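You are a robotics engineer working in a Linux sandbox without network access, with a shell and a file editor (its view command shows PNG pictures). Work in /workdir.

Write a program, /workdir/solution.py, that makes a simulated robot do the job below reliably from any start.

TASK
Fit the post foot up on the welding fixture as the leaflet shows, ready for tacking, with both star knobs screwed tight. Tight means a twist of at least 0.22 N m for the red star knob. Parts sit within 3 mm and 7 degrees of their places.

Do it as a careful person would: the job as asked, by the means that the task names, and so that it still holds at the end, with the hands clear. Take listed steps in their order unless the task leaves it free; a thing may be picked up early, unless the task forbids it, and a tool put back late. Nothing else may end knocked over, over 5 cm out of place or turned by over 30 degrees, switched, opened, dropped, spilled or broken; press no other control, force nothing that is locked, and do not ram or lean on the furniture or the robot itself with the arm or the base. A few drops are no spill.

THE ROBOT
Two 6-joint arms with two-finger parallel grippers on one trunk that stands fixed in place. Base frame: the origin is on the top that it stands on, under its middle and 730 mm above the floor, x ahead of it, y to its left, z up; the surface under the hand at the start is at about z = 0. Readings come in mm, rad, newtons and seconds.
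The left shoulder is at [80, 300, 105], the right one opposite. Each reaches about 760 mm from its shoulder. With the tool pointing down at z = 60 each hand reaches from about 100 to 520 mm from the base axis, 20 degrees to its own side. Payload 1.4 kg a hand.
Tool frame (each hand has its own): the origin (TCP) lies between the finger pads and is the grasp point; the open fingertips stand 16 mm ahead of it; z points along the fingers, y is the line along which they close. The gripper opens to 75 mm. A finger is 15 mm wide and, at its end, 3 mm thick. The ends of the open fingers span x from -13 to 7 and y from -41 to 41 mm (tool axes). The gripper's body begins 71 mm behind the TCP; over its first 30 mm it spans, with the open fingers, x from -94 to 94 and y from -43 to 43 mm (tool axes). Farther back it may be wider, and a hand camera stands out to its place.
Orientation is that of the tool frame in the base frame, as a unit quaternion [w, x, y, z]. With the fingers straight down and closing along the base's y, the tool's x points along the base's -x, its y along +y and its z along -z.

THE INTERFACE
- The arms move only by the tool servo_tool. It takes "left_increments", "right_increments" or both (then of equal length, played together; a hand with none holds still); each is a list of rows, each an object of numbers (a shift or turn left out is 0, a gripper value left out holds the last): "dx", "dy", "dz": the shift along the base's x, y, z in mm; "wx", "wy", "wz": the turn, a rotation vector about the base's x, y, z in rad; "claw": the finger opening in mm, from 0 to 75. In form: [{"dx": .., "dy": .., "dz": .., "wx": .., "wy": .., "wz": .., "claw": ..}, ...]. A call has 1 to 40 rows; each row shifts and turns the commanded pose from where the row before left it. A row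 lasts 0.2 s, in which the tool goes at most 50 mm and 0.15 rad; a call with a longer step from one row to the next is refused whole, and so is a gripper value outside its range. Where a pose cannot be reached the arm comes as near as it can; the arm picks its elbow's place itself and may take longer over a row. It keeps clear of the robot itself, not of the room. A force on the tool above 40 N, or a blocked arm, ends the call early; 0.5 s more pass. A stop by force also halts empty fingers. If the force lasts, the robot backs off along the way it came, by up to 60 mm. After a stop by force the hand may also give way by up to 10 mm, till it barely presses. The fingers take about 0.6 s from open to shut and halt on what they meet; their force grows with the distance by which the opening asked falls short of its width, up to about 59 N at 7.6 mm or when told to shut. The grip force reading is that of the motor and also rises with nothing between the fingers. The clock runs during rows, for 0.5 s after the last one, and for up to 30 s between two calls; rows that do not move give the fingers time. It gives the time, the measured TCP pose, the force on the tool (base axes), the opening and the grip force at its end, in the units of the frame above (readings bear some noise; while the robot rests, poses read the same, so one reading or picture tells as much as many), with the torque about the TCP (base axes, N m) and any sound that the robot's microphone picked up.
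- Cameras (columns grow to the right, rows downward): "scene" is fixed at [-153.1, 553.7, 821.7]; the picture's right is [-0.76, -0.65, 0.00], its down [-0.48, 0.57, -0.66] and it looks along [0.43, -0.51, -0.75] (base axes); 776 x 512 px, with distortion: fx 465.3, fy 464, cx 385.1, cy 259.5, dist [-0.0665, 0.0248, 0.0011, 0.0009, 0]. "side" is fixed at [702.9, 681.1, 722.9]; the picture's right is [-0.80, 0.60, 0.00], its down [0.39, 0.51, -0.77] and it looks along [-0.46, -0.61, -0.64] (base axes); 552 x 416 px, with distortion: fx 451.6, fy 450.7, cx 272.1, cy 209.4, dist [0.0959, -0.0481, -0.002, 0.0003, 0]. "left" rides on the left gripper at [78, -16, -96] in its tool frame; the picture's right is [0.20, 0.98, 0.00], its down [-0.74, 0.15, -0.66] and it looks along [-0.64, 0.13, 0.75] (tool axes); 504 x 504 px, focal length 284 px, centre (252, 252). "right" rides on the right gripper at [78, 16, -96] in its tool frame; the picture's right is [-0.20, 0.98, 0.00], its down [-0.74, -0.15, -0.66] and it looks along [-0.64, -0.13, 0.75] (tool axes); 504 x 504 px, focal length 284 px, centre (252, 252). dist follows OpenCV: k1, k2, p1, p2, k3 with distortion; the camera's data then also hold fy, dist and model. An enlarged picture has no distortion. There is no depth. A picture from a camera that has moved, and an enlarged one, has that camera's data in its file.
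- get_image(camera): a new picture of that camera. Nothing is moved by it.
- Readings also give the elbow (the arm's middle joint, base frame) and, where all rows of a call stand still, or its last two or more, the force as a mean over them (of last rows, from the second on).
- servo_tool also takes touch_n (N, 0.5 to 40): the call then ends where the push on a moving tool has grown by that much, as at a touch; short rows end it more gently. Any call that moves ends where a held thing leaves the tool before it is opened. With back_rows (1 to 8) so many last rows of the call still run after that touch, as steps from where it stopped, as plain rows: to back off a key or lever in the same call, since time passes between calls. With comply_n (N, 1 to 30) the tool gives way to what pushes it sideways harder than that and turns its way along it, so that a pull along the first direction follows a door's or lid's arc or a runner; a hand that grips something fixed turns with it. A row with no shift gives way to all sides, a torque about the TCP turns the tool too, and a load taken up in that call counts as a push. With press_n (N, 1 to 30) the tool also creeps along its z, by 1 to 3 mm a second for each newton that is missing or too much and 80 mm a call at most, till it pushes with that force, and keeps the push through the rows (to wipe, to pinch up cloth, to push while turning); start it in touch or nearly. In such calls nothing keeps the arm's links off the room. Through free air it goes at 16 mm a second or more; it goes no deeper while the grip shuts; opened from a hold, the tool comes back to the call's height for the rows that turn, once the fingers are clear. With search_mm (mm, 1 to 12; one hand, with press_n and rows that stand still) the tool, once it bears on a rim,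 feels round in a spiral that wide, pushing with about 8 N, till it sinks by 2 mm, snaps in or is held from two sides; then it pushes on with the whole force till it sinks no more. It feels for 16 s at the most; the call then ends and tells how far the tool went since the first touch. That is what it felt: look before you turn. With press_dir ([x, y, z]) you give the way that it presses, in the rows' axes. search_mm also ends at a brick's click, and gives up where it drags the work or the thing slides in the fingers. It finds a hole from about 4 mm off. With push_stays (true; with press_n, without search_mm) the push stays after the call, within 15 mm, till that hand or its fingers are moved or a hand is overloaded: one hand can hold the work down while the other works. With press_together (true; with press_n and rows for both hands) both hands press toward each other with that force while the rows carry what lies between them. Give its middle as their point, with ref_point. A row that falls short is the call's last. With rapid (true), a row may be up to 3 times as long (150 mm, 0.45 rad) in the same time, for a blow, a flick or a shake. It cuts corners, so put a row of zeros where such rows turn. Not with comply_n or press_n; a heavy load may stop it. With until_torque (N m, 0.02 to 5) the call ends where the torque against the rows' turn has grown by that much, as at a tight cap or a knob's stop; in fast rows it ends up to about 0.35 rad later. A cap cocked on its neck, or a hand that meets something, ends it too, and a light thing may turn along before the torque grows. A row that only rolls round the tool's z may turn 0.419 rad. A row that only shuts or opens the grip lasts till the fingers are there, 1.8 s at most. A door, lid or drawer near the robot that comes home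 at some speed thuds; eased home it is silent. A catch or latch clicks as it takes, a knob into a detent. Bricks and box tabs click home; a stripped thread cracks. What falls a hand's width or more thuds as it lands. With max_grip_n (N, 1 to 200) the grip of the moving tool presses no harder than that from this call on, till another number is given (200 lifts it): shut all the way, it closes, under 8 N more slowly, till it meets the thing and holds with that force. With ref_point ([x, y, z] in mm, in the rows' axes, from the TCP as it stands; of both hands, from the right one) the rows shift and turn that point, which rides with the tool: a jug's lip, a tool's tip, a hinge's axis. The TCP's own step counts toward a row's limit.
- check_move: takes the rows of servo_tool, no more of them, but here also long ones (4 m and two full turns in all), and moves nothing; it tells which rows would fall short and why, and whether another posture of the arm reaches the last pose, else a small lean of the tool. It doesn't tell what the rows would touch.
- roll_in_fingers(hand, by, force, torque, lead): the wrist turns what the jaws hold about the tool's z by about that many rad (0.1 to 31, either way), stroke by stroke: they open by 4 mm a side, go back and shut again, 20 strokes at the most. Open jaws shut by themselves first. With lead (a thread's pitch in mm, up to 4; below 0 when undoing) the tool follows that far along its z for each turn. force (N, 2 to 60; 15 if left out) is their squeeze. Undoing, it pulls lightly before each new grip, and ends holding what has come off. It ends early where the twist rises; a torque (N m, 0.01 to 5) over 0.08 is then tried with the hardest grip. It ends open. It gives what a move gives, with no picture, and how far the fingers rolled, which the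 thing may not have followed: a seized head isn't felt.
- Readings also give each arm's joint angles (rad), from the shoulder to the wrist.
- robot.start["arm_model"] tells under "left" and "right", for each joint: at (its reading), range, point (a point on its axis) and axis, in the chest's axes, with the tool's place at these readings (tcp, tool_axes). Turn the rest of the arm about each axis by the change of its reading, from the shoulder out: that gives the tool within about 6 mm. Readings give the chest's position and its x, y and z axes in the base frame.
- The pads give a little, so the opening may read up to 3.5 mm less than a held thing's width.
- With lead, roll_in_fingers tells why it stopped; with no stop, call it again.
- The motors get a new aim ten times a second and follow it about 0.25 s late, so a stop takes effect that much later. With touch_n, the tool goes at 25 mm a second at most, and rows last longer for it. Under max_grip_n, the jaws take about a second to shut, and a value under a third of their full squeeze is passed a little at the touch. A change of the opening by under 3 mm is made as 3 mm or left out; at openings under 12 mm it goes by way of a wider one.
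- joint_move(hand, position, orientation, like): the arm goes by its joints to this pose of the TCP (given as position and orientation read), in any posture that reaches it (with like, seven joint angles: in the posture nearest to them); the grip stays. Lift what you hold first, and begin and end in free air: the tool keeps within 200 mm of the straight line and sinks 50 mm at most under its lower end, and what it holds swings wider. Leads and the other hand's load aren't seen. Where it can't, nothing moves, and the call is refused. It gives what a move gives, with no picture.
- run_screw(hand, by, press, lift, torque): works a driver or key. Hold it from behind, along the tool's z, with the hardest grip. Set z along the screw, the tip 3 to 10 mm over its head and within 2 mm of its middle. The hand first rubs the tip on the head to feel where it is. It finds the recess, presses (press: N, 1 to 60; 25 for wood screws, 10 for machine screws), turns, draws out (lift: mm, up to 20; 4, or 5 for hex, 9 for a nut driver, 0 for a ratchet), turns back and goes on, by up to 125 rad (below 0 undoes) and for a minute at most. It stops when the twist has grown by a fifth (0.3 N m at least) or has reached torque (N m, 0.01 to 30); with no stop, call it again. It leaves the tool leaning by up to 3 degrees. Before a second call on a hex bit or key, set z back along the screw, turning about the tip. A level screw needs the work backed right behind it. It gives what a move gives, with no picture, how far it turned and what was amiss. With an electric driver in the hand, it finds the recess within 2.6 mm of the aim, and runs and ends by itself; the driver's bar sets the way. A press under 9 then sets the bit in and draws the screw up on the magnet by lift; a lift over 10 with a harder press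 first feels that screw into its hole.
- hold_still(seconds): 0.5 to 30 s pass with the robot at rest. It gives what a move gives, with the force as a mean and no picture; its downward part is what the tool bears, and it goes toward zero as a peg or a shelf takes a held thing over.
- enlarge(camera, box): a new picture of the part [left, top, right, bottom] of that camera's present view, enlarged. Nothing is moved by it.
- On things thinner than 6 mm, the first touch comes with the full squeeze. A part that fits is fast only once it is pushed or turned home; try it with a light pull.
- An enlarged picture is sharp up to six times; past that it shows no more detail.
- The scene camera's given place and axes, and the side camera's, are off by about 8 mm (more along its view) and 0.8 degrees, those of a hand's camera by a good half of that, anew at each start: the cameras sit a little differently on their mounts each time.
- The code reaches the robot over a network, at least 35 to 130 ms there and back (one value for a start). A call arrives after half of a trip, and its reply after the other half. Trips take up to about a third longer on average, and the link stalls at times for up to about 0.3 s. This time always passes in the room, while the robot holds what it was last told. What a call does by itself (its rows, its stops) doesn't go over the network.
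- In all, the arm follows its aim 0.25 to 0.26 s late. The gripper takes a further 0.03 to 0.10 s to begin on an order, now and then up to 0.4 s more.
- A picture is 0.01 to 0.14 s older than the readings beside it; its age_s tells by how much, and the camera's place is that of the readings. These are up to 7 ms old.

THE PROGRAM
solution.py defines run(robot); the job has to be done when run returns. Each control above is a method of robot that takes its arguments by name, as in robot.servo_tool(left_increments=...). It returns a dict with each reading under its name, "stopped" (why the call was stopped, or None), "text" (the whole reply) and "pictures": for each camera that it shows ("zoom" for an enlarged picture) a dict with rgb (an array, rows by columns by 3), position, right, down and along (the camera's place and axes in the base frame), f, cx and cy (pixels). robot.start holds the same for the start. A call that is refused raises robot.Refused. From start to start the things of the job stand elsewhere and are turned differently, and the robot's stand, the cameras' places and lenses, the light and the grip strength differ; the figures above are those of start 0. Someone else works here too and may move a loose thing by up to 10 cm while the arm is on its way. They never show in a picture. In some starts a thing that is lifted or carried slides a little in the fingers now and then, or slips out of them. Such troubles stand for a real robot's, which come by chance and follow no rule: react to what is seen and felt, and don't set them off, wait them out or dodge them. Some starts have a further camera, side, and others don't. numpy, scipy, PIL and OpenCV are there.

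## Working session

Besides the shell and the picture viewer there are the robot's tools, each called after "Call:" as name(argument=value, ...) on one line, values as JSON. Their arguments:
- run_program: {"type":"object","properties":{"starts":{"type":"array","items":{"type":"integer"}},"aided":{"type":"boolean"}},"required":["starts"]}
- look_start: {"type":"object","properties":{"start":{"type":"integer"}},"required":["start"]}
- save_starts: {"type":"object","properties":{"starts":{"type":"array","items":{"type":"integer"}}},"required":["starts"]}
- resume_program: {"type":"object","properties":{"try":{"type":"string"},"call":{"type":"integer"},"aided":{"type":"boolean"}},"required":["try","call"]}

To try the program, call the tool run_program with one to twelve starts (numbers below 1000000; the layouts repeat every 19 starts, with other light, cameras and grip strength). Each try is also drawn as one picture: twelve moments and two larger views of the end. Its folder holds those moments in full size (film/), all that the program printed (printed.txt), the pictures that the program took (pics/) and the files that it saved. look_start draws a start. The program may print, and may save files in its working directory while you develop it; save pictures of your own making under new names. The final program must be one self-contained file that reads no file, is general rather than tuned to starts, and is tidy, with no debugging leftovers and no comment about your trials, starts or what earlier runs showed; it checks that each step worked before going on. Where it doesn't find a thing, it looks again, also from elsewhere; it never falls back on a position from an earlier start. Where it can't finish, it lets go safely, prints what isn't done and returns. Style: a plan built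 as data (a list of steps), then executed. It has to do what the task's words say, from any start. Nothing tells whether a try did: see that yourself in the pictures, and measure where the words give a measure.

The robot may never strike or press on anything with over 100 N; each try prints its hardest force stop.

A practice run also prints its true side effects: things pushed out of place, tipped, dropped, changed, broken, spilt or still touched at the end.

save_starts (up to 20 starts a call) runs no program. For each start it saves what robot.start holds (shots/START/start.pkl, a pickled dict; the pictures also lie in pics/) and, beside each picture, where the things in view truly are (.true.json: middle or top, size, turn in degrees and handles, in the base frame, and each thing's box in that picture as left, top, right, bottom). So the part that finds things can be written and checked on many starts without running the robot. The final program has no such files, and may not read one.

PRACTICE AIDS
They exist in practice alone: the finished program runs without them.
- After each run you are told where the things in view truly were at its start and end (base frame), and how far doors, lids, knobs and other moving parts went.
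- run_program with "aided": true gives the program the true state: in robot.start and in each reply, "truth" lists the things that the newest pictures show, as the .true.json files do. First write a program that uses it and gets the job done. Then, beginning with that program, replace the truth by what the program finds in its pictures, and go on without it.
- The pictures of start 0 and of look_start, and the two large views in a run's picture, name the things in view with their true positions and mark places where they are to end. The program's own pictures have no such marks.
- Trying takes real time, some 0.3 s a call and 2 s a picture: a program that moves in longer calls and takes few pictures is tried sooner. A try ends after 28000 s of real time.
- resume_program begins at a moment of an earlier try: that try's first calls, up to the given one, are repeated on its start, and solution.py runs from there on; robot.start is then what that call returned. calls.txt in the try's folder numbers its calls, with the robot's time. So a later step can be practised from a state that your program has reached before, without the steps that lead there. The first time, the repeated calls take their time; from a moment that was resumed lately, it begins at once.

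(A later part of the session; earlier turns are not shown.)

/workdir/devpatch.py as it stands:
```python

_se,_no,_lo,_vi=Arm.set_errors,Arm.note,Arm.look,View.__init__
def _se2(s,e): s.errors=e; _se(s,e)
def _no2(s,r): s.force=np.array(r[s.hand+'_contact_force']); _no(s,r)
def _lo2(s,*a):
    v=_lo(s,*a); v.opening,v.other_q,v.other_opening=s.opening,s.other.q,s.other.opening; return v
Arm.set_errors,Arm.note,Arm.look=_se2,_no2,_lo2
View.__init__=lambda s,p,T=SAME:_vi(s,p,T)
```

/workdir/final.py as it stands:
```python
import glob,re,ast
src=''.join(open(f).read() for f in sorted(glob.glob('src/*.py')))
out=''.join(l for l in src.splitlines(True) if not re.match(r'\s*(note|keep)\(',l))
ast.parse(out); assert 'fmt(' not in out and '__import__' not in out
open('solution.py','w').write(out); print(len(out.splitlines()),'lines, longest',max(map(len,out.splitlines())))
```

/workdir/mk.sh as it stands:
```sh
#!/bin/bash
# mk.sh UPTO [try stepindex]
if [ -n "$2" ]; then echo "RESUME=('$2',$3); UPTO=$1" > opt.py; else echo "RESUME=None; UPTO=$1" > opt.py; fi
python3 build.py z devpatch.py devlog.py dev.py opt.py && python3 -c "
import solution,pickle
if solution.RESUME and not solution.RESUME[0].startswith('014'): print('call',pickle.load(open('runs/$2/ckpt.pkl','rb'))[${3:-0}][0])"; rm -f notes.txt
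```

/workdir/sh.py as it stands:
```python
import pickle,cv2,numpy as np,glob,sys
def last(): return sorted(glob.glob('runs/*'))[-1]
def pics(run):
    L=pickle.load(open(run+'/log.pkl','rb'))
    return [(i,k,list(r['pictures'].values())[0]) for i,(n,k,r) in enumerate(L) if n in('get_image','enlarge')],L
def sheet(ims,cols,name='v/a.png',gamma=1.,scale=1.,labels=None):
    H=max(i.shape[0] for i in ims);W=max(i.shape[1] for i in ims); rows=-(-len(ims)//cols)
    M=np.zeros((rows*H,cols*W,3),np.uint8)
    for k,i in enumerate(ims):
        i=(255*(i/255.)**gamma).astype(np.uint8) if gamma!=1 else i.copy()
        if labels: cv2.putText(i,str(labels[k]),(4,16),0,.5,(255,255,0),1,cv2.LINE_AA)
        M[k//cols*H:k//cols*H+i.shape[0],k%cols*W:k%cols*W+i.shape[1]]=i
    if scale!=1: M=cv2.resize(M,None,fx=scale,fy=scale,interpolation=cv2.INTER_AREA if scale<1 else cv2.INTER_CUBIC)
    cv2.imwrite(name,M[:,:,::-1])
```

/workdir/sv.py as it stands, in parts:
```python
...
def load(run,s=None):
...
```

```bash
cd /workdir && ./mk.sh 5; tail -1 solution.py
```

```text
RESUME=None; UPTO=5
```

Call:
run_program(starts=[110,114], aided=true)

```text
start 110: the program ran to its end; ended at 789 s after 224 calls; force stops 0; side effects: none; picture: runs/043_start110/film.png
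truly, at the start (base frame, mm): slotted sole plate middle [420.0, -220.0, 18.0], turned -90.0 degrees; crown plate middle [420.0, -360.0, 17.0], turned -90.0 degrees; socket pipe middle [430.0, -24.0, 43.0], turned -68.0 degrees; rest bar middle [363.0, 529.0, 14.0], turned -174.0 degrees; locating pin middle [167.0, 5.0, 24.0], turned 127.0 degrees; heel post middle [215.0, 126.0, 21.0], turned -56.0 degrees; clamp strap middle [468.0, 278.0, 6.0], turned 112.0 degrees; gusset plate middle [272.0, -379.0, 31.0], turned -90.0 degrees; cheek plate middle [272.0, -230.0, 40.0], turned -90.0 degrees; web plate middle [272.0, -308.0, 36.0], turned -90.0 degrees; rest bar middle [263.0, 215.0, 16.0], turned -91.0 degrees; locating pin middle [227.0, 244.0, 10.0], turned -63.0 degrees; heel post middle [456.0, 233.0, 10.0], turned 113.0 degrees; clamp strap middle [510.0, 454.0, 6.0], turned 11.0 degrees; gusset plate middle [328.0, -379.0, 31.0], turned -90.0 degrees; cheek plate middle [328.0, -230.0, 40.0], turned -90.0 degrees
truly, at the end (base frame, mm): slotted sole plate middle [420.0, -220.0, 18.0], turned -90.0 degrees; crown plate middle [420.0, -360.0, 17.0], turned -90.0 degrees; socket pipe middle [430.0, -24.0, 43.0], turned -68.0 degrees; rest bar middle [305.0, 65.0, 25.0], turned 90.0 degrees; locating pin middle [167.0, 5.0, 24.0], turned 127.0 degrees; heel post middle [305.0, -85.0, 32.0], turned 64.0 degrees; clamp strap middle [468.0, 278.0, 6.0], turned 112.0 degrees; gusset plate middle [272.0, -379.0, 31.0], turned -90.0 degrees; cheek plate middle [272.0, -230.0, 40.0], turned -90.0 degrees; web plate middle [272.0, -308.0, 36.0], turned -90.0 degrees; rest bar middle [305.0, 5.0, 25.0], turned -90.0 degrees; locating pin middle [305.0, 95.0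, 35.0], turned 87.0 degrees; heel post middle [305.0, 155.0, 32.0], turned -4.0 degrees; clamp strap middle [510.0, 454.0, 6.0], turned 11.0 degrees; gusset plate middle [328.0, -379.0, 31.0], turned -90.0 degrees; cheek plate middle [328.0, -230.0, 40.0], turned -90.0 degrees

start 114: the program ran to its end; ended at 745 s after 217 calls; force stops 0; side effects: none; picture: runs/043_start114/film.png
truly, at the start (base frame, mm): slotted sole plate middle [420.0, -320.0, 18.0], turned -90.0 degrees; crown plate middle [420.0, -460.0, 17.0], turned -90.0 degrees; socket pipe middle [402.0, -62.0, 43.0], turned -85.0 degrees; rest bar middle [190.0, 440.0, 14.0], turned -87.0 degrees; heel post middle [397.0, 32.0, 21.0], turned 91.0 degrees; clamp strap middle [485.0, 299.0, 6.0], turned -63.0 degrees; gusset plate middle [272.0, -479.0, 31.0], turned -90.0 degrees; cheek plate middle [272.0, -330.0, 40.0], turned -90.0 degrees; web plate middle [272.0, -408.0, 36.0], turned -90.0 degrees; rest bar middle [99.0, 24.0, 14.0], turned 115.0 degrees; locating pin middle [150.0, 321.0, 24.0], turned 100.0 degrees; heel post middle [364.0, 427.0, 21.0], turned 104.0 degrees; clamp strap middle [163.0, 111.0, 6.0], turned -154.0 degrees; gusset plate middle [328.0, -479.0, 31.0], turned -90.0 degrees; cheek plate middle [328.0, -330.0, 40.0], turned -90.0 degrees; web plate middle [328.0, -408.0, 36.0], turned -90.0 degrees
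truly, at the end (base frame, mm): slotted sole plate middle [420.0, -320.0, 18.0], turned -90.0 degrees; crown plate middle [420.0, -460.0, 17.0], turned -90.0 degrees; socket pipe middle [402.0, -62.0, 43.0], turned -85.0 degrees; rest bar middle [305.0, -35.0, 25.0], turned -90.0 degrees; locating pin middle [576.0, 173.0, 24.0], turned -176.0 degrees; heel post middle [305.0, -185.0, 32.0], turned -179.0 degrees; clamp strap middle [485.0, 299.0, 6.0], turned -63.0 degrees; gusset plate middle [272.0, -479.0, 31.0], turned -90.0 degrees; cheek plate middle [272.0, -330.0, 40.0], turned -90.0 degrees; web plate middle [272.0, -408.0, 36.0], turned -90.0 degrees; rest bar middle [305.0, -95.0, 25.0], turned -90.0 degrees; locating pin middle [305.0, -5.0, 35.0], turned 64.0 degrees; heel post middle [305.0, 55.0, 32.0], turned -15.0 degrees; clamp strap middle [163.0, 111.0, 6.0], turned -154.0 degrees; gusset plate middle [328.0, -479.0, 31.0], turned -90.0 degrees; cheek plate middle [328.0, -330.0, 40.0], turned -90.0 degrees
```

```bash
cd /workdir && python3 final.py; sed -n '/^@1 /,/^@2 /p' runs/043_start110/notes.txt | sed 's/bear [0-9. ]*; //g; s/  */ /g' | cut -c1-420; echo; sed -n '/^@0 /,$p' runs/043_start114/notes.txt | sed 's/bear [0-9. ]*; //g; s/  */ /g' | grep -a -B2 "TROUBLE" | cut -c1-200; python3 - <<'EOF'
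import pickle,numpy as np
L=pickle.load(open('runs/043_start110/log.pkl','rb'))
for j in range(128,142):
    n,k,rep=L[j]
    if n!='servo_tool': continue
    h='left' if 'left_increments' in k else 'right'; rows=k[h+'_increments']
    print(j,h[0],len(rows),rep[h+'_position'],rep[h+'_contact_force'],np.round(rep[h+'_joint angles'],2).tolist(), [row.get('dz') for row in rows] if len(rows)==6 else '')
EOF
```

```text
2528 lines, longest 135
@1 call 129 t 518 cpu 68; 
pick rest bar left 5.3; seen 0.83 633 [-0.7 -1.0 0.5 -2.1 2.8 -0.9] OTHER 0.65; #11; grip -0.7 [0.9 1.8 -0.5 -0.2 0.2 -0.1]; 
seat rest bar left 0.3; narrow/wide 0.58 0.61; load 0.58 646 [-1.1 0.2 1.2 -2.2 -1.1 -0.8]; #12; #13; dip [0. 0.] [-1.9 2.5 -0. ] -0.0; dip [0. 0.] [-0.2 -1.1 -7. ] -7.0; down 1.7 [-1.6 1.7 -0.8]; sits 0.62 735 [0.5 0.1 -0.3 2.5 -0.3 -0.5]; #14; #15; 
@2 call 146 t 552 cpu 70; 

130 l 30 [260.9, 217.8, 71.1] [-0.9, 1.0, -1.0] [0.35, -0.05, 0.0, 2.09, 1.08, 1.6, 0.33] 
132 l 20 [261.9, 216.8, 42.6] [-0.6, -0.2, -0.7] [0.32, 0.02, 0.0, 2.14, 0.99, 1.55, 0.29] 
133 l 2 [261.9, 217.0, 42.7] [-0.8, 0.9, -0.1] [0.32, 0.02, 0.0, 2.14, 0.99, 1.55, 0.29] 
134 l 4 [259.4, 217.9, 56.4] [1.2, -0.7, -3.6] [0.32, 0.02, 0.0, 2.09, 1.07, 1.55, 0.29] 
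135 l 22 [309.2, 13.6, 87.6] [0.3, 0.6, -1.3] [0.77, 0.58, 0.0, 1.23, 1.36, 1.56, 0.75] 
136 l 6 [309.3, 13.6, 66.4] [-0.7, -0.7, 0.0] [0.77, 0.61, 0.0, 1.26, 1.32, 1.57, 0.76] [17.8, 0.0, 0.0, -32.7, -2.3, -2.4]
139 l 6 [306.2, 14.9, 65.1] [1.9, -1.1, 6.8] [0.76, 0.58, 0.0, 1.32, 1.27, 1.52, 0.73] [33.0, 0.0, 0.0, -34.8, -4.7, -4.6]
140 l 6 [308.0, 11.3, 58.2] [0.1, -0.1, 1.6] [0.76, 0.6, 0.0, 1.32, 1.26, 1.52, 0.74] [44.1, 0.0, 0.0, -34.8, -4.7, -4.6]
141 l 17 [307.6, 10.7, 53.8] [-1.6, 1.7, -0.8] [0.76, 0.6, 0.0, 1.34, 1.24, 1.52, 0.74] 
```

```bash
cd /workdir && cmp solution.py solution_042.py && echo same; python3 - <<'EOF'
from sh import *
import glob,os
ims=[];lab=[]
for r in sorted(glob.glob('runs/042_start*')):
    im=cv2.imread(sorted(glob.glob(r+'/film/*'))[-1])[:,:,::-1].astype(np.float32)
    red=((im[...,0]>1.9*im[...,1]+10)&(im[...,0]>1.9*im[...,2]+10)&(im[...,1]<im[...,2]+22))
    ys,xs=np.nonzero(red); c=((xs.min()+xs.max())/2,(ys.min()+ys.max())/2)
    crop=cv2.getRectSubPix((255*(im/255)**.7).astype(np.uint8),(130,130),c)
    ims.append(cv2.resize(crop,(268,268),interpolation=cv2.INTER_CUBIC)); lab.append(r[-3:])
sheet(ims,5,labels=lab)
EOF
```

```text
same
```

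View /workdir/v/a.png

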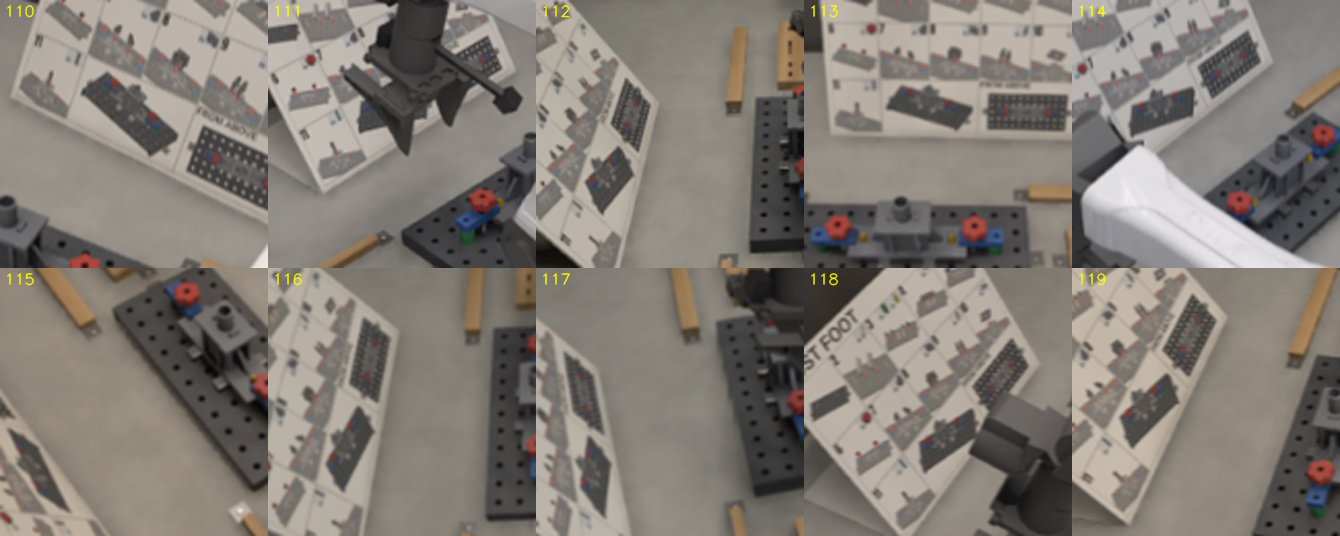

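```bash
cd /workdir && cat > endc.py <<'EOF'
from sh import *
import glob,os
ims=[];lab=[]
for r in sorted(glob.glob(sys.argv[1])):
    im=cv2.imread(sorted(glob.glob(r+'/film/*'))[-1])[:,:,::-1].astype(np.float32)
    red=((im[...,0]>1.9*im[...,1]+10)&(im[...,0]>1.9*im[...,2]+10)&(im[...,1]<im[...,2]+22)).astype(np.uint8)
    n,l,st,cen=cv2.connectedComponentsWithStats(red); o=np.argsort(-st[1:,4])[:2]+1; o=o[st[o,4]>.4*st[o[0],4]]
    c=cen[o].mean(0); crop=cv2.getRectSubPix((255*(im/255)**.7).astype(np.uint8),(120,120),(float(c[0]),float(c[1])))
    ims.append(cv2.resize(crop,(268,268),interpolation=cv2.INTER_CUBIC)); lab.append(r.split('start')[1])
sheet(ims,5,labels=lab)
EOF
python3 endc.py 'runs/042_start*'
```

```text
(no output)
```

View /workdir/v/a.png

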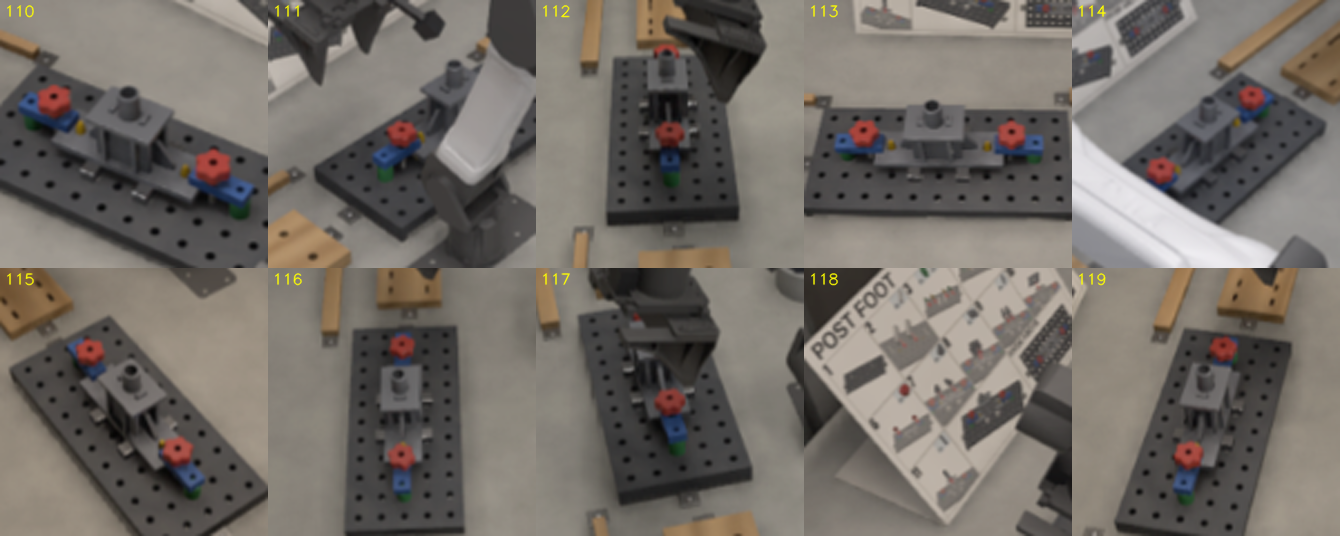

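```bash
cd /workdir && cmp solution.py solution_042.py && echo same; wc solution.py; ls runs | tail -5
```

```text
same
  2528  16681 131493 solution.py
042_start117
042_start118
042_start119
043_start110
043_start114
```

Call:
run_program(starts=[9509,9534,9542,9565,9586,9606,9627,9638,9668,9688])

```text
start 9509: the program ran to its end; ended at 1958 s after 633 calls; force stops 0; side effects: none; picture: runs/044_start9509/film.png
truly, at the start (base frame, mm): slotted sole plate middle [420.0, -420.0, 18.0], turned -90.0 degrees; crown plate middle [416.0, -566.0, 17.0], turned -93.0 degrees; socket pipe middle [476.0, -223.0, 43.0], turned -104.0 degrees; rest bar middle [389.0, 154.0, 15.0], turned 175.0 degrees; locating pin middle [460.0, 336.0, 24.0], turned 98.0 degrees; heel post middle [111.0, -178.0, 21.0], turned -157.0 degrees; clamp strap middle [488.0, 76.0, 6.0], turned -13.0 degrees; cheek plate middle [272.0, -430.0, 40.0], turned -90.0 degrees; web plate middle [272.0, -508.0, 36.0], turned -90.0 degrees; rest bar middle [187.0, 50.0, 14.0], turned -102.0 degrees; locating pin middle [112.0, 107.0, 24.0], turned -87.0 degrees; heel post middle [433.0, -160.0, 21.0], turned 141.0 degrees; clamp strap middle [454.0, 201.0, 6.0], turned -63.0 degrees; cheek plate middle [328.0, -430.0, 40.0], turned -90.0 degrees; web plate middle [328.0, -508.0, 36.0], turned -90.0 degrees; red star knob middle [423.0, -257.0, 12.0], turned 27.0 degrees
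truly, at the end (base frame, mm): slotted sole plate middle [305.0, -164.0, 42.0], turned 90.0 degrees; crown plate middle [304.0, -164.0, 99.0], turned 89.0 degrees; socket pipe middle [305.0, -165.0, 88.0], turned -91.0 degrees; rest bar middle [305.0, -135.0, 24.0], turned -90.0 degrees; locating pin middle [305.0, -105.0, 35.0], turned 16.0 degrees; heel post middle [305.0, -285.0, 32.0], turned 51.0 degrees; clamp strap middle [306.0, -265.0, 52.0], turned -91.0 degrees; gusset plate middle [305.0, -198.0, 58.0], turned -91.0 degrees; cheek plate middle [290.0, -164.0, 67.0], turned 90.0 degrees; web plate middle [305.0, -181.0, 75.0], turned 0.0 degrees; rest bar middle [305.0, -195.0, 25.0], turned 90.0 degrees; locating pin middle [305.0, -225.0, 35.0], turned -78.0 degrees; heel post middle [305.0, -45.0, 32.0], turned -176.0 degrees; clamp strap middle [306.0, -66.0, 52.0], turned 90.0 degrees; gusset plate middle [305.0, -129.0, 58.0], turned 90.0 degrees; cheek plate middle [320.0, -164.0, 67.0], turned 90.0 degrees

start 9534: the program ran to its end; ended at 1805 s after 631 calls; force stops 0; side effects: none; picture: runs/044_start9534/film.png
truly, at the start (base frame, mm): slotted sole plate middle [420.0, -220.0, 18.0], turned -90.0 degrees; crown plate middle [420.0, -360.0, 17.0], turned -90.0 degrees; socket pipe middle [430.0, -24.0, 43.0], turned -68.0 degrees; rest bar middle [363.0, 529.0, 14.0], turned -174.0 degrees; locating pin middle [167.0, 5.0, 24.0], turned 127.0 degrees; heel post middle [215.0, 126.0, 21.0], turned -56.0 degrees; clamp strap middle [468.0, 278.0, 6.0], turned 112.0 degrees; gusset plate middle [272.0, -379.0, 31.0], turned -90.0 degrees; cheek plate middle [272.0, -230.0, 40.0], turned -90.0 degrees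; web plate middle [272.0, -308.0, 36.0], turned -90.0 degrees; rest bar middle [263.0, 215.0, 16.0], turned -91.0 degrees; locating pin middle [227.0, 244.0, 10.0], turned -63.0 degrees; heel post middle [456.0, 233.0, 10.0], turned 113.0 degrees; clamp strap middle [510.0, 454.0, 6.0], turned 11.0 degrees; gusset plate middle [328.0, -379.0, 31.0], turned -90.0 degrees; cheek plate middle [328.0, -230.0, 40.0], turned -90.0 degrees
truly, at the end (base frame, mm): slotted sole plate middle [306.0, 36.0, 42.0], turned -90.0 degrees; crown plate middle [306.0, 37.0, 99.0], turned 90.0 degrees; socket pipe middle [306.0, 37.0, 89.0], turned -67.0 degrees; rest bar middle [305.0, 65.0, 24.0], turned 90.0 degrees; locating pin middle [305.0, -25.0, 35.0], turned 144.0 degrees; heel post middle [305.0, -85.0, 32.0], turned 64.0 degrees; clamp strap middle [306.0, -63.0, 52.0], turned -91.0 degrees; gusset plate middle [306.0, 2.0, 58.0], turned -90.0 degrees; cheek plate middle [290.0, 36.0, 67.0], turned -90.0 degrees; web plate middle [305.0, 19.0, 75.0], turned 0.0 degrees; rest bar middle [305.0, 5.0, 25.0], turned -90.0 degrees; locating pin middle [305.0, 95.0, 35.0], turned 87.0 degrees; heel post middle [305.0, 155.0, 32.0], turned -94.0 degrees; clamp strap middle [306.0, 134.0, 52.0], turned 90.0 degrees; gusset plate middle [306.0, 70.0, 58.0], turned 90.0 degrees; cheek plate middle [320.0, 36.0, 67.0], turned -90.0 degrees

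start 9542: the program ran to its end; ended at 1725 s after 600 calls; force stops 0; side effects: none; picture: runs/044_start9542/film.png
truly, at the start (base frame, mm): slotted sole plate middle [420.0, -170.0, 18.0], turned -90.0 degrees; crown plate middle [413.0, -310.0, 17.0], turned -88.0 degrees; socket pipe middle [466.0, 102.0, 43.0], turned -110.0 degrees; rest bar middle [551.0, 391.0, 14.0], turned 4.0 degrees; locating pin middle [499.0, 460.0, 24.0], turned -163.0 degrees; heel post middle [165.0, 341.0, 21.0], turned -16.0 degrees; clamp strap middle [167.0, 271.0, 6.0], turned -92.0 degrees; gusset plate middle [272.0, -329.0, 31.0], turned -90.0 degrees; cheek plate middle [272.0, -180.0, 40.0], turned -90.0 degrees; web plate middle [272.0, -258.0, 36.0], turned -90.0 degrees; rest bar middle [571.0, 318.0, 14.0], turned -88.0 degrees; locating pin middle [311.0, 600.0, 24.0], turned -142.0 degrees; heel post middle [226.0, 415.0, 21.0], turned -55.0 degrees; clamp strap middle [330.0, 298.0, 8.0], turned 19.0 degrees; gusset plate middle [328.0, -329.0, 31.0], turned -90.0 degrees; cheek plate middle [328.0, -180.0, 40.0], turned -90.0 degrees
truly, at the end (base frame, mm): slotted sole plate middle [304.0, 85.0, 42.0], turned -90.0 degrees; crown plate middle [303.0, 85.0, 99.0], turned 90.0 degrees; socket pipe middle [303.0, 85.0, 88.0], turned -125.0 degrees; rest bar middle [305.0, 115.0, 24.0], turned -90.0 degrees; locating pin middle [305.0, 25.0, 35.0], turned 94.0 degrees; heel post middle [305.0, -35.0, 32.0], turned 132.0 degrees; clamp strap middle [306.0, -13.0, 52.0], turned -92.0 degrees; gusset plate middle [304.0, 50.0, 58.0], turned -90.0 degrees; cheek plate middle [289.0, 85.0, 67.0], turned -90.0 degrees; web plate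 middle [304.0, 68.0, 75.0], turned 0.0 degrees; rest bar middle [305.0, 55.0, 25.0], turned -90.0 degrees; locating pin middle [305.0, 145.0, 35.0], turned 82.0 degrees; heel post middle [305.0, 205.0, 32.0], turned -145.0 degrees; clamp strap middle [305.0, 185.0, 52.0], turned 90.0 degrees; gusset plate middle [304.0, 119.0, 58.0], turned 90.0 degrees; cheek plate middle [319.0, 85.0, 67.0], turned -90.0 degrees
While fitting the rest bar at (0, 30): cannot convert float NaN to integer.

start 9565: the program ran to its end; ended at 1959 s after 666 calls; force stops 0; side effects: none; picture: runs/044_start9565/film.png
truly, at the start (base frame, mm): slotted sole plate middle [420.0, -320.0, 18.0], turned -90.0 degrees; crown plate middle [424.0, -459.0, 17.0], turned -93.0 degrees; socket pipe middle [450.0, -173.0, 43.0], turned -60.0 degrees; rest bar middle [445.0, 142.0, 8.0], turned 178.0 degrees; locating pin middle [194.0, 235.0, 24.0], turned 173.0 degrees; heel post middle [104.0, 112.0, 21.0], turned 152.0 degrees; clamp strap middle [470.0, 323.0, 6.0], turned -33.0 degrees; gusset plate middle [272.0, -479.0, 31.0], turned -90.0 degrees; cheek plate middle [272.0, -330.0, 40.0], turned -90.0 degrees; web plate middle [272.0, -408.0, 36.0], turned -90.0 degrees; rest bar middle [556.0, 270.0, 14.0], turned 169.0 degrees; locating pin middle [387.0, 190.0, 24.0], turned -131.0 degrees; heel post middle [394.0, 408.0, 21.0], turned 21.0 degrees; clamp strap middle [490.0, 46.0, 6.0], turned 98.0 degrees; gusset plate middle [328.0, -479.0, 31.0], turned -90.0 degrees; cheek plate middle [328.0, -330.0, 40.0], turned -90.0 degrees
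truly, at the end (base frame, mm): slotted sole plate middle [305.0, -64.0, 42.0], turned -90.0 degrees; crown plate middle [305.0, -64.0, 99.0], turned 90.0 degrees; socket pipe middle [304.0, -63.0, 88.0], turned -45.0 degrees; rest bar middle [305.0, -95.0, 25.0], turned 90.0 degrees; locating pin middle [305.0, -5.0, 35.0], turned 79.0 degrees; heel post middle [305.0, -185.0, 32.0], turned 91.0 degrees; clamp strap middle [306.0, 34.0, 52.0], turned 89.0 degrees; gusset plate middle [305.0, -98.0, 58.0], turned -91.0 degrees; cheek plate middle [290.0, -64.0, 67.0], turned 90.0 degrees; web plate middle [305.0, -81.0, 75.0], turned 0.0 degrees; rest bar middle [305.0, -35.0, 24.0], turned 90.0 degrees; locating pin middle [305.0, -125.0, 35.0], turned 169.0 degrees; heel post middle [305.0, 55.0, 32.0], turned -85.0 degrees; clamp strap middle [306.0, -164.0, 52.0], turned -90.0 degrees; gusset plate middle [305.0, -30.0, 58.0], turned 91.0 degrees; cheek plate middle [320.0, -64.0, 67.0], turned 90.0 degrees

start 9586: the program ran to its end; ended at 1889 s after 652 calls; force stops 0; side effects: none; picture: runs/044_start9586/film.png
truly, at the start (base frame, mm): slotted sole plate middle [420.0, -70.0, 18.0], turned -90.0 degrees; crown plate middle [420.0, -210.0, 17.0], turned -90.0 degrees; socket pipe middle [396.0, 51.0, 43.0], turned -56.0 degrees; rest bar middle [158.0, 572.0, 14.0], turned 163.0 degrees; locating pin middle [496.0, 452.0, 24.0], turned -117.0 degrees; heel post middle [452.0, 240.0, 21.0], turned 59.0 degrees; clamp strap middle [135.0, 175.0, 6.0], turned -95.0 degrees; gusset plate middle [272.0, -229.0, 31.0], turned -90.0 degrees; cheek plate middle [272.0, -80.0, 40.0], turned -90.0 degrees; web plate middle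 [272.0, -158.0, 36.0], turned -90.0 degrees; rest bar middle [270.0, 379.0, 12.0], turned 151.0 degrees; locating pin middle [507.0, 249.0, 24.0], turned -73.0 degrees; heel post middle [491.0, 635.0, 21.0], turned 140.0 degrees; clamp strap middle [544.0, 513.0, 6.0], turned 149.0 degrees; gusset plate middle [328.0, -229.0, 31.0], turned -90.0 degrees; cheek plate middle [328.0, -80.0, 40.0], turned -90.0 degrees
truly, at the end (base frame, mm): slotted sole plate middle [306.0, 186.0, 42.0], turned -90.0 degrees; crown plate middle [306.0, 187.0, 99.0], turned -89.0 degrees; socket pipe middle [305.0, 187.0, 88.0], turned -55.0 degrees; rest bar middle [305.0, 215.0, 24.0], turned 90.0 degrees; locating pin middle [305.0, 245.0, 35.0], turned 142.0 degrees; clamp strap middle [306.0, 86.0, 52.0], turned -91.0 degrees; gusset plate middle [306.0, 151.0, 58.0], turned -90.0 degrees; cheek plate middle [291.0, 186.0, 67.0], turned -90.0 degrees; web plate middle [306.0, 169.0, 75.0], turned 0.0 degrees; rest bar middle [305.0, 155.0, 25.0], turned -90.0 degrees; locating pin middle [305.0, 125.0, 35.0], turned -124.0 degrees; heel post middle [305.0, 305.0, 32.0], turned -25.0 degrees; clamp strap middle [304.0, 285.0, 52.0], turned 90.0 degrees; gusset plate middle [306.0, 220.0, 58.0], turned 90.0 degrees; cheek plate middle [321.0, 186.0, 67.0], turned -90.0 degrees; web plate middle [306.0, 203.0, 75.0], turned -180.0 degrees
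While fitting the crown plate at (0, 0): the right arm cannot reach a pose.
While fitting the crown plate at (0, 0): the right arm cannot reach a pose.

start 9606: the program ran to its end; ended at 1809 s after 613 calls; force stops 0; side effects: none; picture: runs/044_start9606/film.png
truly, at the start (base frame, mm): slotted sole plate middle [420.0, -420.0, 18.0], turned -90.0 degrees; crown plate middle [420.0, -560.0, 17.0], turned -90.0 degrees; socket pipe middle [513.0, -156.0, 43.0], turned -84.0 degrees; rest bar middle [124.0, 139.0, 14.0], turned -145.0 degrees; locating pin middle [404.0, 281.0, 10.0], turned 81.0 degrees; heel post middle [442.0, -35.0, 21.0], turned 136.0 degrees; clamp strap middle [153.0, 322.0, 6.0], turned -76.0 degrees; gusset plate middle [272.0, -579.0, 31.0], turned -90.0 degrees; cheek plate middle [272.0, -430.0, 40.0], turned -90.0 degrees; web plate middle [272.0, -508.0, 36.0], turned -90.0 degrees; rest bar middle [511.0, 205.0, 14.0], turned 121.0 degrees; locating pin middle [500.0, -91.0, 24.0], turned 180.0 degrees; heel post middle [186.0, 32.0, 21.0], turned -82.0 degrees; clamp strap middle [145.0, -31.0, 6.0], turned 65.0 degrees; gusset plate middle [328.0, -579.0, 31.0], turned -90.0 degrees; cheek plate middle [328.0, -430.0, 40.0], turned -90.0 degrees
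truly, at the end (base frame, mm): slotted sole plate middle [304.0, -164.0, 42.0], turned 90.0 degrees; crown plate middle [304.0, -164.0, 99.0], turned 90.0 degrees; socket pipe middle [304.0, -164.0, 88.0], turned -69.0 degrees; rest bar middle [305.0, -195.0, 25.0], turned 90.0 degrees; locating pin middle [305.0, -105.0, 35.0], turned 101.0 degrees; heel post middle [305.0, -285.0, 32.0], turned 45.0 degrees; clamp strap middle [306.0, -66.0, 52.0], turned 89.0 degrees; gusset plate middle [305.0, -198.0, 58.0], turned -90.0 degrees; cheek plate middle [289.0, -164.0, 67.0], turned 90.0 degrees; web plate middle [304.0, -181.0, 75.0], turned -180.0 degrees; rest bar middle [305.0, -135.0, 24.0], turned 90.0 degrees; locating pin middle [305.0, -225.0, 35.0], turned -123.0 degrees; heel post middle [305.0, -45.0, 32.0], turned -103.0 degrees; clamp strap middle [306.0, -265.0, 52.0], turned -91.0 degrees; gusset plate middle [304.0, -130.0, 58.0], turned 90.0 degrees; cheek plate middle [319.0, -164.0, 67.0], turned 90.0 degrees

start 9627: the program ran to its end; ended at 1700 s after 571 calls; force stops 0; side effects: none; picture: runs/044_start9627/film.png
truly, at the start (base frame, mm): slotted sole plate middle [420.0, -220.0, 18.0], turned -90.0 degrees; crown plate middle [419.0, -366.0, 17.0], turned -91.0 degrees; socket pipe middle [400.0, 3.0, 43.0], turned -76.0 degrees; rest bar middle [380.0, 537.0, 14.0], turned 63.0 degrees; locating pin middle [566.0, 361.0, 24.0], turned 22.0 degrees; heel post middle [360.0, 225.0, 10.0], turned 68.0 degrees; clamp strap middle [583.0, 203.0, 6.0], turned 122.0 degrees; gusset plate middle [272.0, -379.0, 31.0], turned -90.0 degrees; cheek plate middle [272.0, -230.0, 40.0], turned -90.0 degrees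; web plate middle [272.0, -308.0, 36.0], turned -90.0 degrees; rest bar middle [493.0, 369.0, 14.0], turned 124.0 degrees; locating pin middle [191.0, 314.0, 24.0], turned 28.0 degrees; heel post middle [133.0, 160.0, 21.0], turned -127.0 degrees; clamp strap middle [139.0, 77.0, 6.0], turned -124.0 degrees; gusset plate middle [328.0, -379.0, 31.0], turned -90.0 degrees; cheek plate middle [328.0, -230.0, 40.0], turned -90.0 degrees
truly, at the end (base frame, mm): slotted sole plate middle [306.0, 36.0, 42.0], turned -90.0 degrees; crown plate middle [305.0, 35.0, 99.0], turned 90.0 degrees; socket pipe middle [305.0, 35.0, 88.0], turned -62.0 degrees; rest bar middle [305.0, 65.0, 24.0], turned 90.0 degrees; locating pin middle [305.0, 95.0, 35.0], turned -55.0 degrees; heel post middle [305.0, 155.0, 32.0], turned 169.0 degrees; clamp strap middle [305.0, 133.0, 52.0], turned 92.0 degrees; gusset plate middle [306.0, 2.0, 59.0], turned -90.0 degrees; cheek plate middle [291.0, 35.0, 67.0], turned -90.0 degrees; web plate middle [305.0, 18.0, 75.0], turned 0.0 degrees; rest bar middle [305.0, 5.0, 25.0], turned 89.0 degrees; locating pin middle [305.0, -25.0, 35.0], turned -102.0 degrees; heel post middle [305.0, -85.0, 32.0], turned -173.0 degrees; clamp strap middle [306.0, -63.0, 52.0], turned -91.0 degrees; gusset plate middle [306.0, 70.0, 58.0], turned 90.0 degrees; cheek plate middle [321.0, 35.0, 67.0], turned -90.0 degrees

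start 9638: the program ran to its end; ended at 1743 s after 615 calls; force stops 0; side effects: none; picture: runs/044_start9638/film.png
truly, at the start (base frame, mm): slotted sole plate middle [420.0, -420.0, 18.0], turned -90.0 degrees; crown plate middle [420.0, -560.0, 17.0], turned -90.0 degrees; socket pipe middle [473.0, -139.0, 43.0], turned -96.0 degrees; rest bar middle [381.0, 300.0, 14.0], turned 54.0 degrees; locating pin middle [96.0, 95.0, 24.0], turned -121.0 degrees; heel post middle [276.0, 325.0, 21.0], turned -127.0 degrees; clamp strap middle [421.0, 196.0, 10.0], turned -8.0 degrees; gusset plate middle [272.0, -579.0, 31.0], turned -90.0 degrees; cheek plate middle [272.0, -430.0, 40.0], turned -90.0 degrees; web plate middle [272.0, -508.0, 36.0], turned -90.0 degrees; rest bar middle [110.0, 26.0, 14.0], turned -116.0 degrees; locating pin middle [88.0, -106.0, 24.0], turned 78.0 degrees; heel post middle [443.0, -76.0, 21.0], turned 58.0 degrees; clamp strap middle [487.0, 6.0, 6.0], turned -78.0 degrees; gusset plate middle [328.0, -579.0, 31.0], turned -90.0 degrees; cheek plate middle [328.0, -430.0, 40.0], turned -90.0 degrees
truly, at the end (base frame, mm): slotted sole plate middle [306.0, -164.0, 42.0], turned 90.0 degrees; crown plate middle [305.0, -165.0, 99.0], turned 91.0 degrees; socket pipe middle [305.0, -164.0, 88.0], turned -81.0 degrees; rest bar middle [305.0, -135.0, 24.0], turned -90.0 degrees; locating pin middle [305.0, -105.0, 35.0], turned -124.0 degrees; heel post middle [305.0, -45.0, 32.0], turned 129.0 degrees; clamp strap middle [306.0, -66.0, 52.0], turned 90.0 degrees; gusset plate middle [306.0, -198.0, 58.0], turned -90.0 degrees; cheek plate middle [290.0, -164.0, 67.0], turned 90.0 degrees;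 web plate middle [306.0, -181.0, 75.0], turned -180.0 degrees; rest bar middle [305.0, -195.0, 25.0], turned -90.0 degrees; locating pin middle [305.0, -225.0, 35.0], turned 101.0 degrees; heel post middle [305.0, -285.0, 32.0], turned -47.0 degrees; clamp strap middle [306.0, -264.0, 52.0], turned -91.0 degrees; gusset plate middle [306.0, -130.0, 58.0], turned 90.0 degrees; cheek plate middle [321.0, -164.0, 67.0], turned 90.0 degrees
While fitting the clamp strap at (0, 90): the clamp strap is not where it was.
While fitting the star knob at (0, 90): the left arm fell short of its aim.

start 9668: the program ran to its end; ended at 5742 s after 1547 calls; force stops 0; side effects: none; picture: runs/044_start9668/film.png
truly, at the start (base frame, mm): slotted sole plate middle [320.0, -70.0, 18.0], turned -90.0 degrees; crown plate middle [323.0, -212.0, 17.0], turned -85.0 degrees; socket pipe middle [321.0, 130.0, 43.0], turned -71.0 degrees; rest bar middle [51.0, 458.0, 14.0], turned -137.0 degrees; locating pin middle [401.0, 447.0, 24.0], turned -17.0 degrees; heel post middle [369.0, 186.0, 21.0], turned 180.0 degrees; clamp strap middle [498.0, 428.0, 6.0], turned 171.0 degrees; gusset plate middle [172.0, -229.0, 31.0], turned -90.0 degrees; cheek plate middle [172.0, -80.0, 40.0], turned -90.0 degrees; web plate middle [172.0, -158.0, 36.0], turned -90.0 degrees; rest bar middle [130.0, 650.0, 14.0], turned 9.0 degrees; locating pin middle [322.0, 604.0, 24.0], turned 86.0 degrees; heel post middle [414.0, 248.0, 21.0], turned 29.0 degrees; clamp strap middle [320.0, 303.0, 6.0], turned -98.0 degrees; gusset plate middle [228.0, -229.0, 31.0], turned -90.0 degrees; cheek plate middle [228.0, -80.0, 40.0], turned -90.0 degrees
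truly, at the end (base frame, mm): slotted sole plate middle [206.0, 185.0, 42.0], turned -90.0 degrees; crown plate middle [323.0, -212.0, 17.0], turned -85.0 degrees; socket pipe middle [321.0, 130.0, 43.0], turned -71.0 degrees; rest bar middle [205.0, 155.0, 25.0], turned 90.0 degrees; locating pin middle [205.0, 125.0, 35.0], turned -138.0 degrees; heel post middle [205.0, 65.0, 32.0], turned 134.0 degrees; clamp strap middle [206.0, 284.0, 52.0], turned 90.0 degrees; gusset plate middle [206.0, 219.0, 58.0], turned 90.0 degrees; cheek plate middle [172.0, -80.0, 40.0], turned -90.0 degrees; web plate middle [172.0, -158.0, 36.0], turned -90.0 degrees; rest bar middle [205.0, 215.0, 24.0], turned -90.0 degrees; locating pin middle [205.0, 245.0, 35.0], turned -49.0 degrees; heel post middle [205.0, 305.0, 32.0], turned 180.0 degrees; clamp strap middle [206.0, 85.0, 52.0], turned -91.0 degrees; gusset plate middle [190.0, 151.0, 48.0], turned -90.0 degrees; cheek plate middle [228.0, -80.0, 40.0], turned -90.0 degrees
While fitting the gusset plate at (0, 35): the gusset plate is not where it was.
While fitting the gusset plate at (0, 35): no gusset plate was found.
While fitting the gusset plate at (0, 35): the gusset plate would not go in.
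While fitting the gusset plate at (0, 35): the gusset plate would not go in.
While fitting the gusset plate at (0, -35): no gusset plate was found.
While fitting the gusset plate at (0, -35): no gusset plate was found.
While fitting the gusset plate at (0, -35): no gusset plate was found.
Stopped, for no gusset plate was found. Not fitted: the gusset plate at (0, -35); the cheek plate at (15, 0); the cheek plate at (-15, 0); the web plate at (0, 17); the web plate at (0, -17); the crown plate at (0, 0); the socket pipe at (0, 0)

start 9688: the program ran to its end; ended at 1757 s after 599 calls; force stops 0; side effects: none; picture: runs/044_start9688/film.png
truly, at the start (base frame, mm): slotted sole plate middle [420.0, -70.0, 18.0], turned -90.0 degrees; crown plate middle [423.0, -212.0, 17.0], turned -86.0 degrees; socket pipe middle [472.0, 201.0, 43.0], turned -127.0 degrees; rest bar middle [372.0, 396.0, 8.0], turned -7.0 degrees; locating pin middle [501.0, 477.0, 24.0], turned -75.0 degrees; heel post middle [420.0, 220.0, 21.0], turned 122.0 degrees; clamp strap middle [139.0, 421.0, 6.0], turned -111.0 degrees; gusset plate middle [272.0, -229.0, 31.0], turned -90.0 degrees; cheek plate middle [272.0, -80.0, 40.0], turned -90.0 degrees; web plate middle [272.0, -158.0, 36.0], turned -90.0 degrees; rest bar middle [487.0, 335.0, 14.0], turned 54.0 degrees; locating pin middle [461.0, 540.0, 24.0], turned -21.0 degrees; heel post middle [239.0, 406.0, 21.0], turned -79.0 degrees; clamp strap middle [356.0, 686.0, 6.0], turned 23.0 degrees; gusset plate middle [328.0, -229.0, 31.0], turned -90.0 degrees; cheek plate middle [328.0, -80.0, 40.0], turned -90.0 degrees
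truly, at the end (base frame, mm): slotted sole plate middle [306.0, 185.0, 42.0], turned -90.0 degrees; crown plate middle [305.0, 185.0, 99.0], turned -89.0 degrees; socket pipe middle [305.0, 184.0, 88.0], turned -142.0 degrees; rest bar middle [305.0, 215.0, 24.0], turned -90.0 degrees; locating pin middle [305.0, 125.0, 35.0], turned 177.0 degrees; heel post middle [305.0, 65.0, 32.0], turned 17.0 degrees; clamp strap middle [306.0, 87.0, 52.0], turned -91.0 degrees; gusset plate middle [306.0, 150.0, 58.0], turned -89.0 degrees; cheek plate middle [291.0, 185.0, 67.0], turned -90.0 degrees; web plate middle [306.0, 168.0, 75.0], turned 180.0 degrees; rest bar middle [305.0, 155.0, 25.0], turned 90.0 degrees; locating pin middle [305.0, 245.0, 35.0], turned -144.0 degrees; heel post middle [305.0, 305.0, 32.0], turned -65.0 degrees; clamp strap middle [305.0, 284.0, 52.0], turned 90.0 degrees; gusset plate middle [306.0, 219.0, 58.0], turned 90.0 degrees; cheek plate middle [321.0, 185.0, 67.0], turned -90.0 degrees
```

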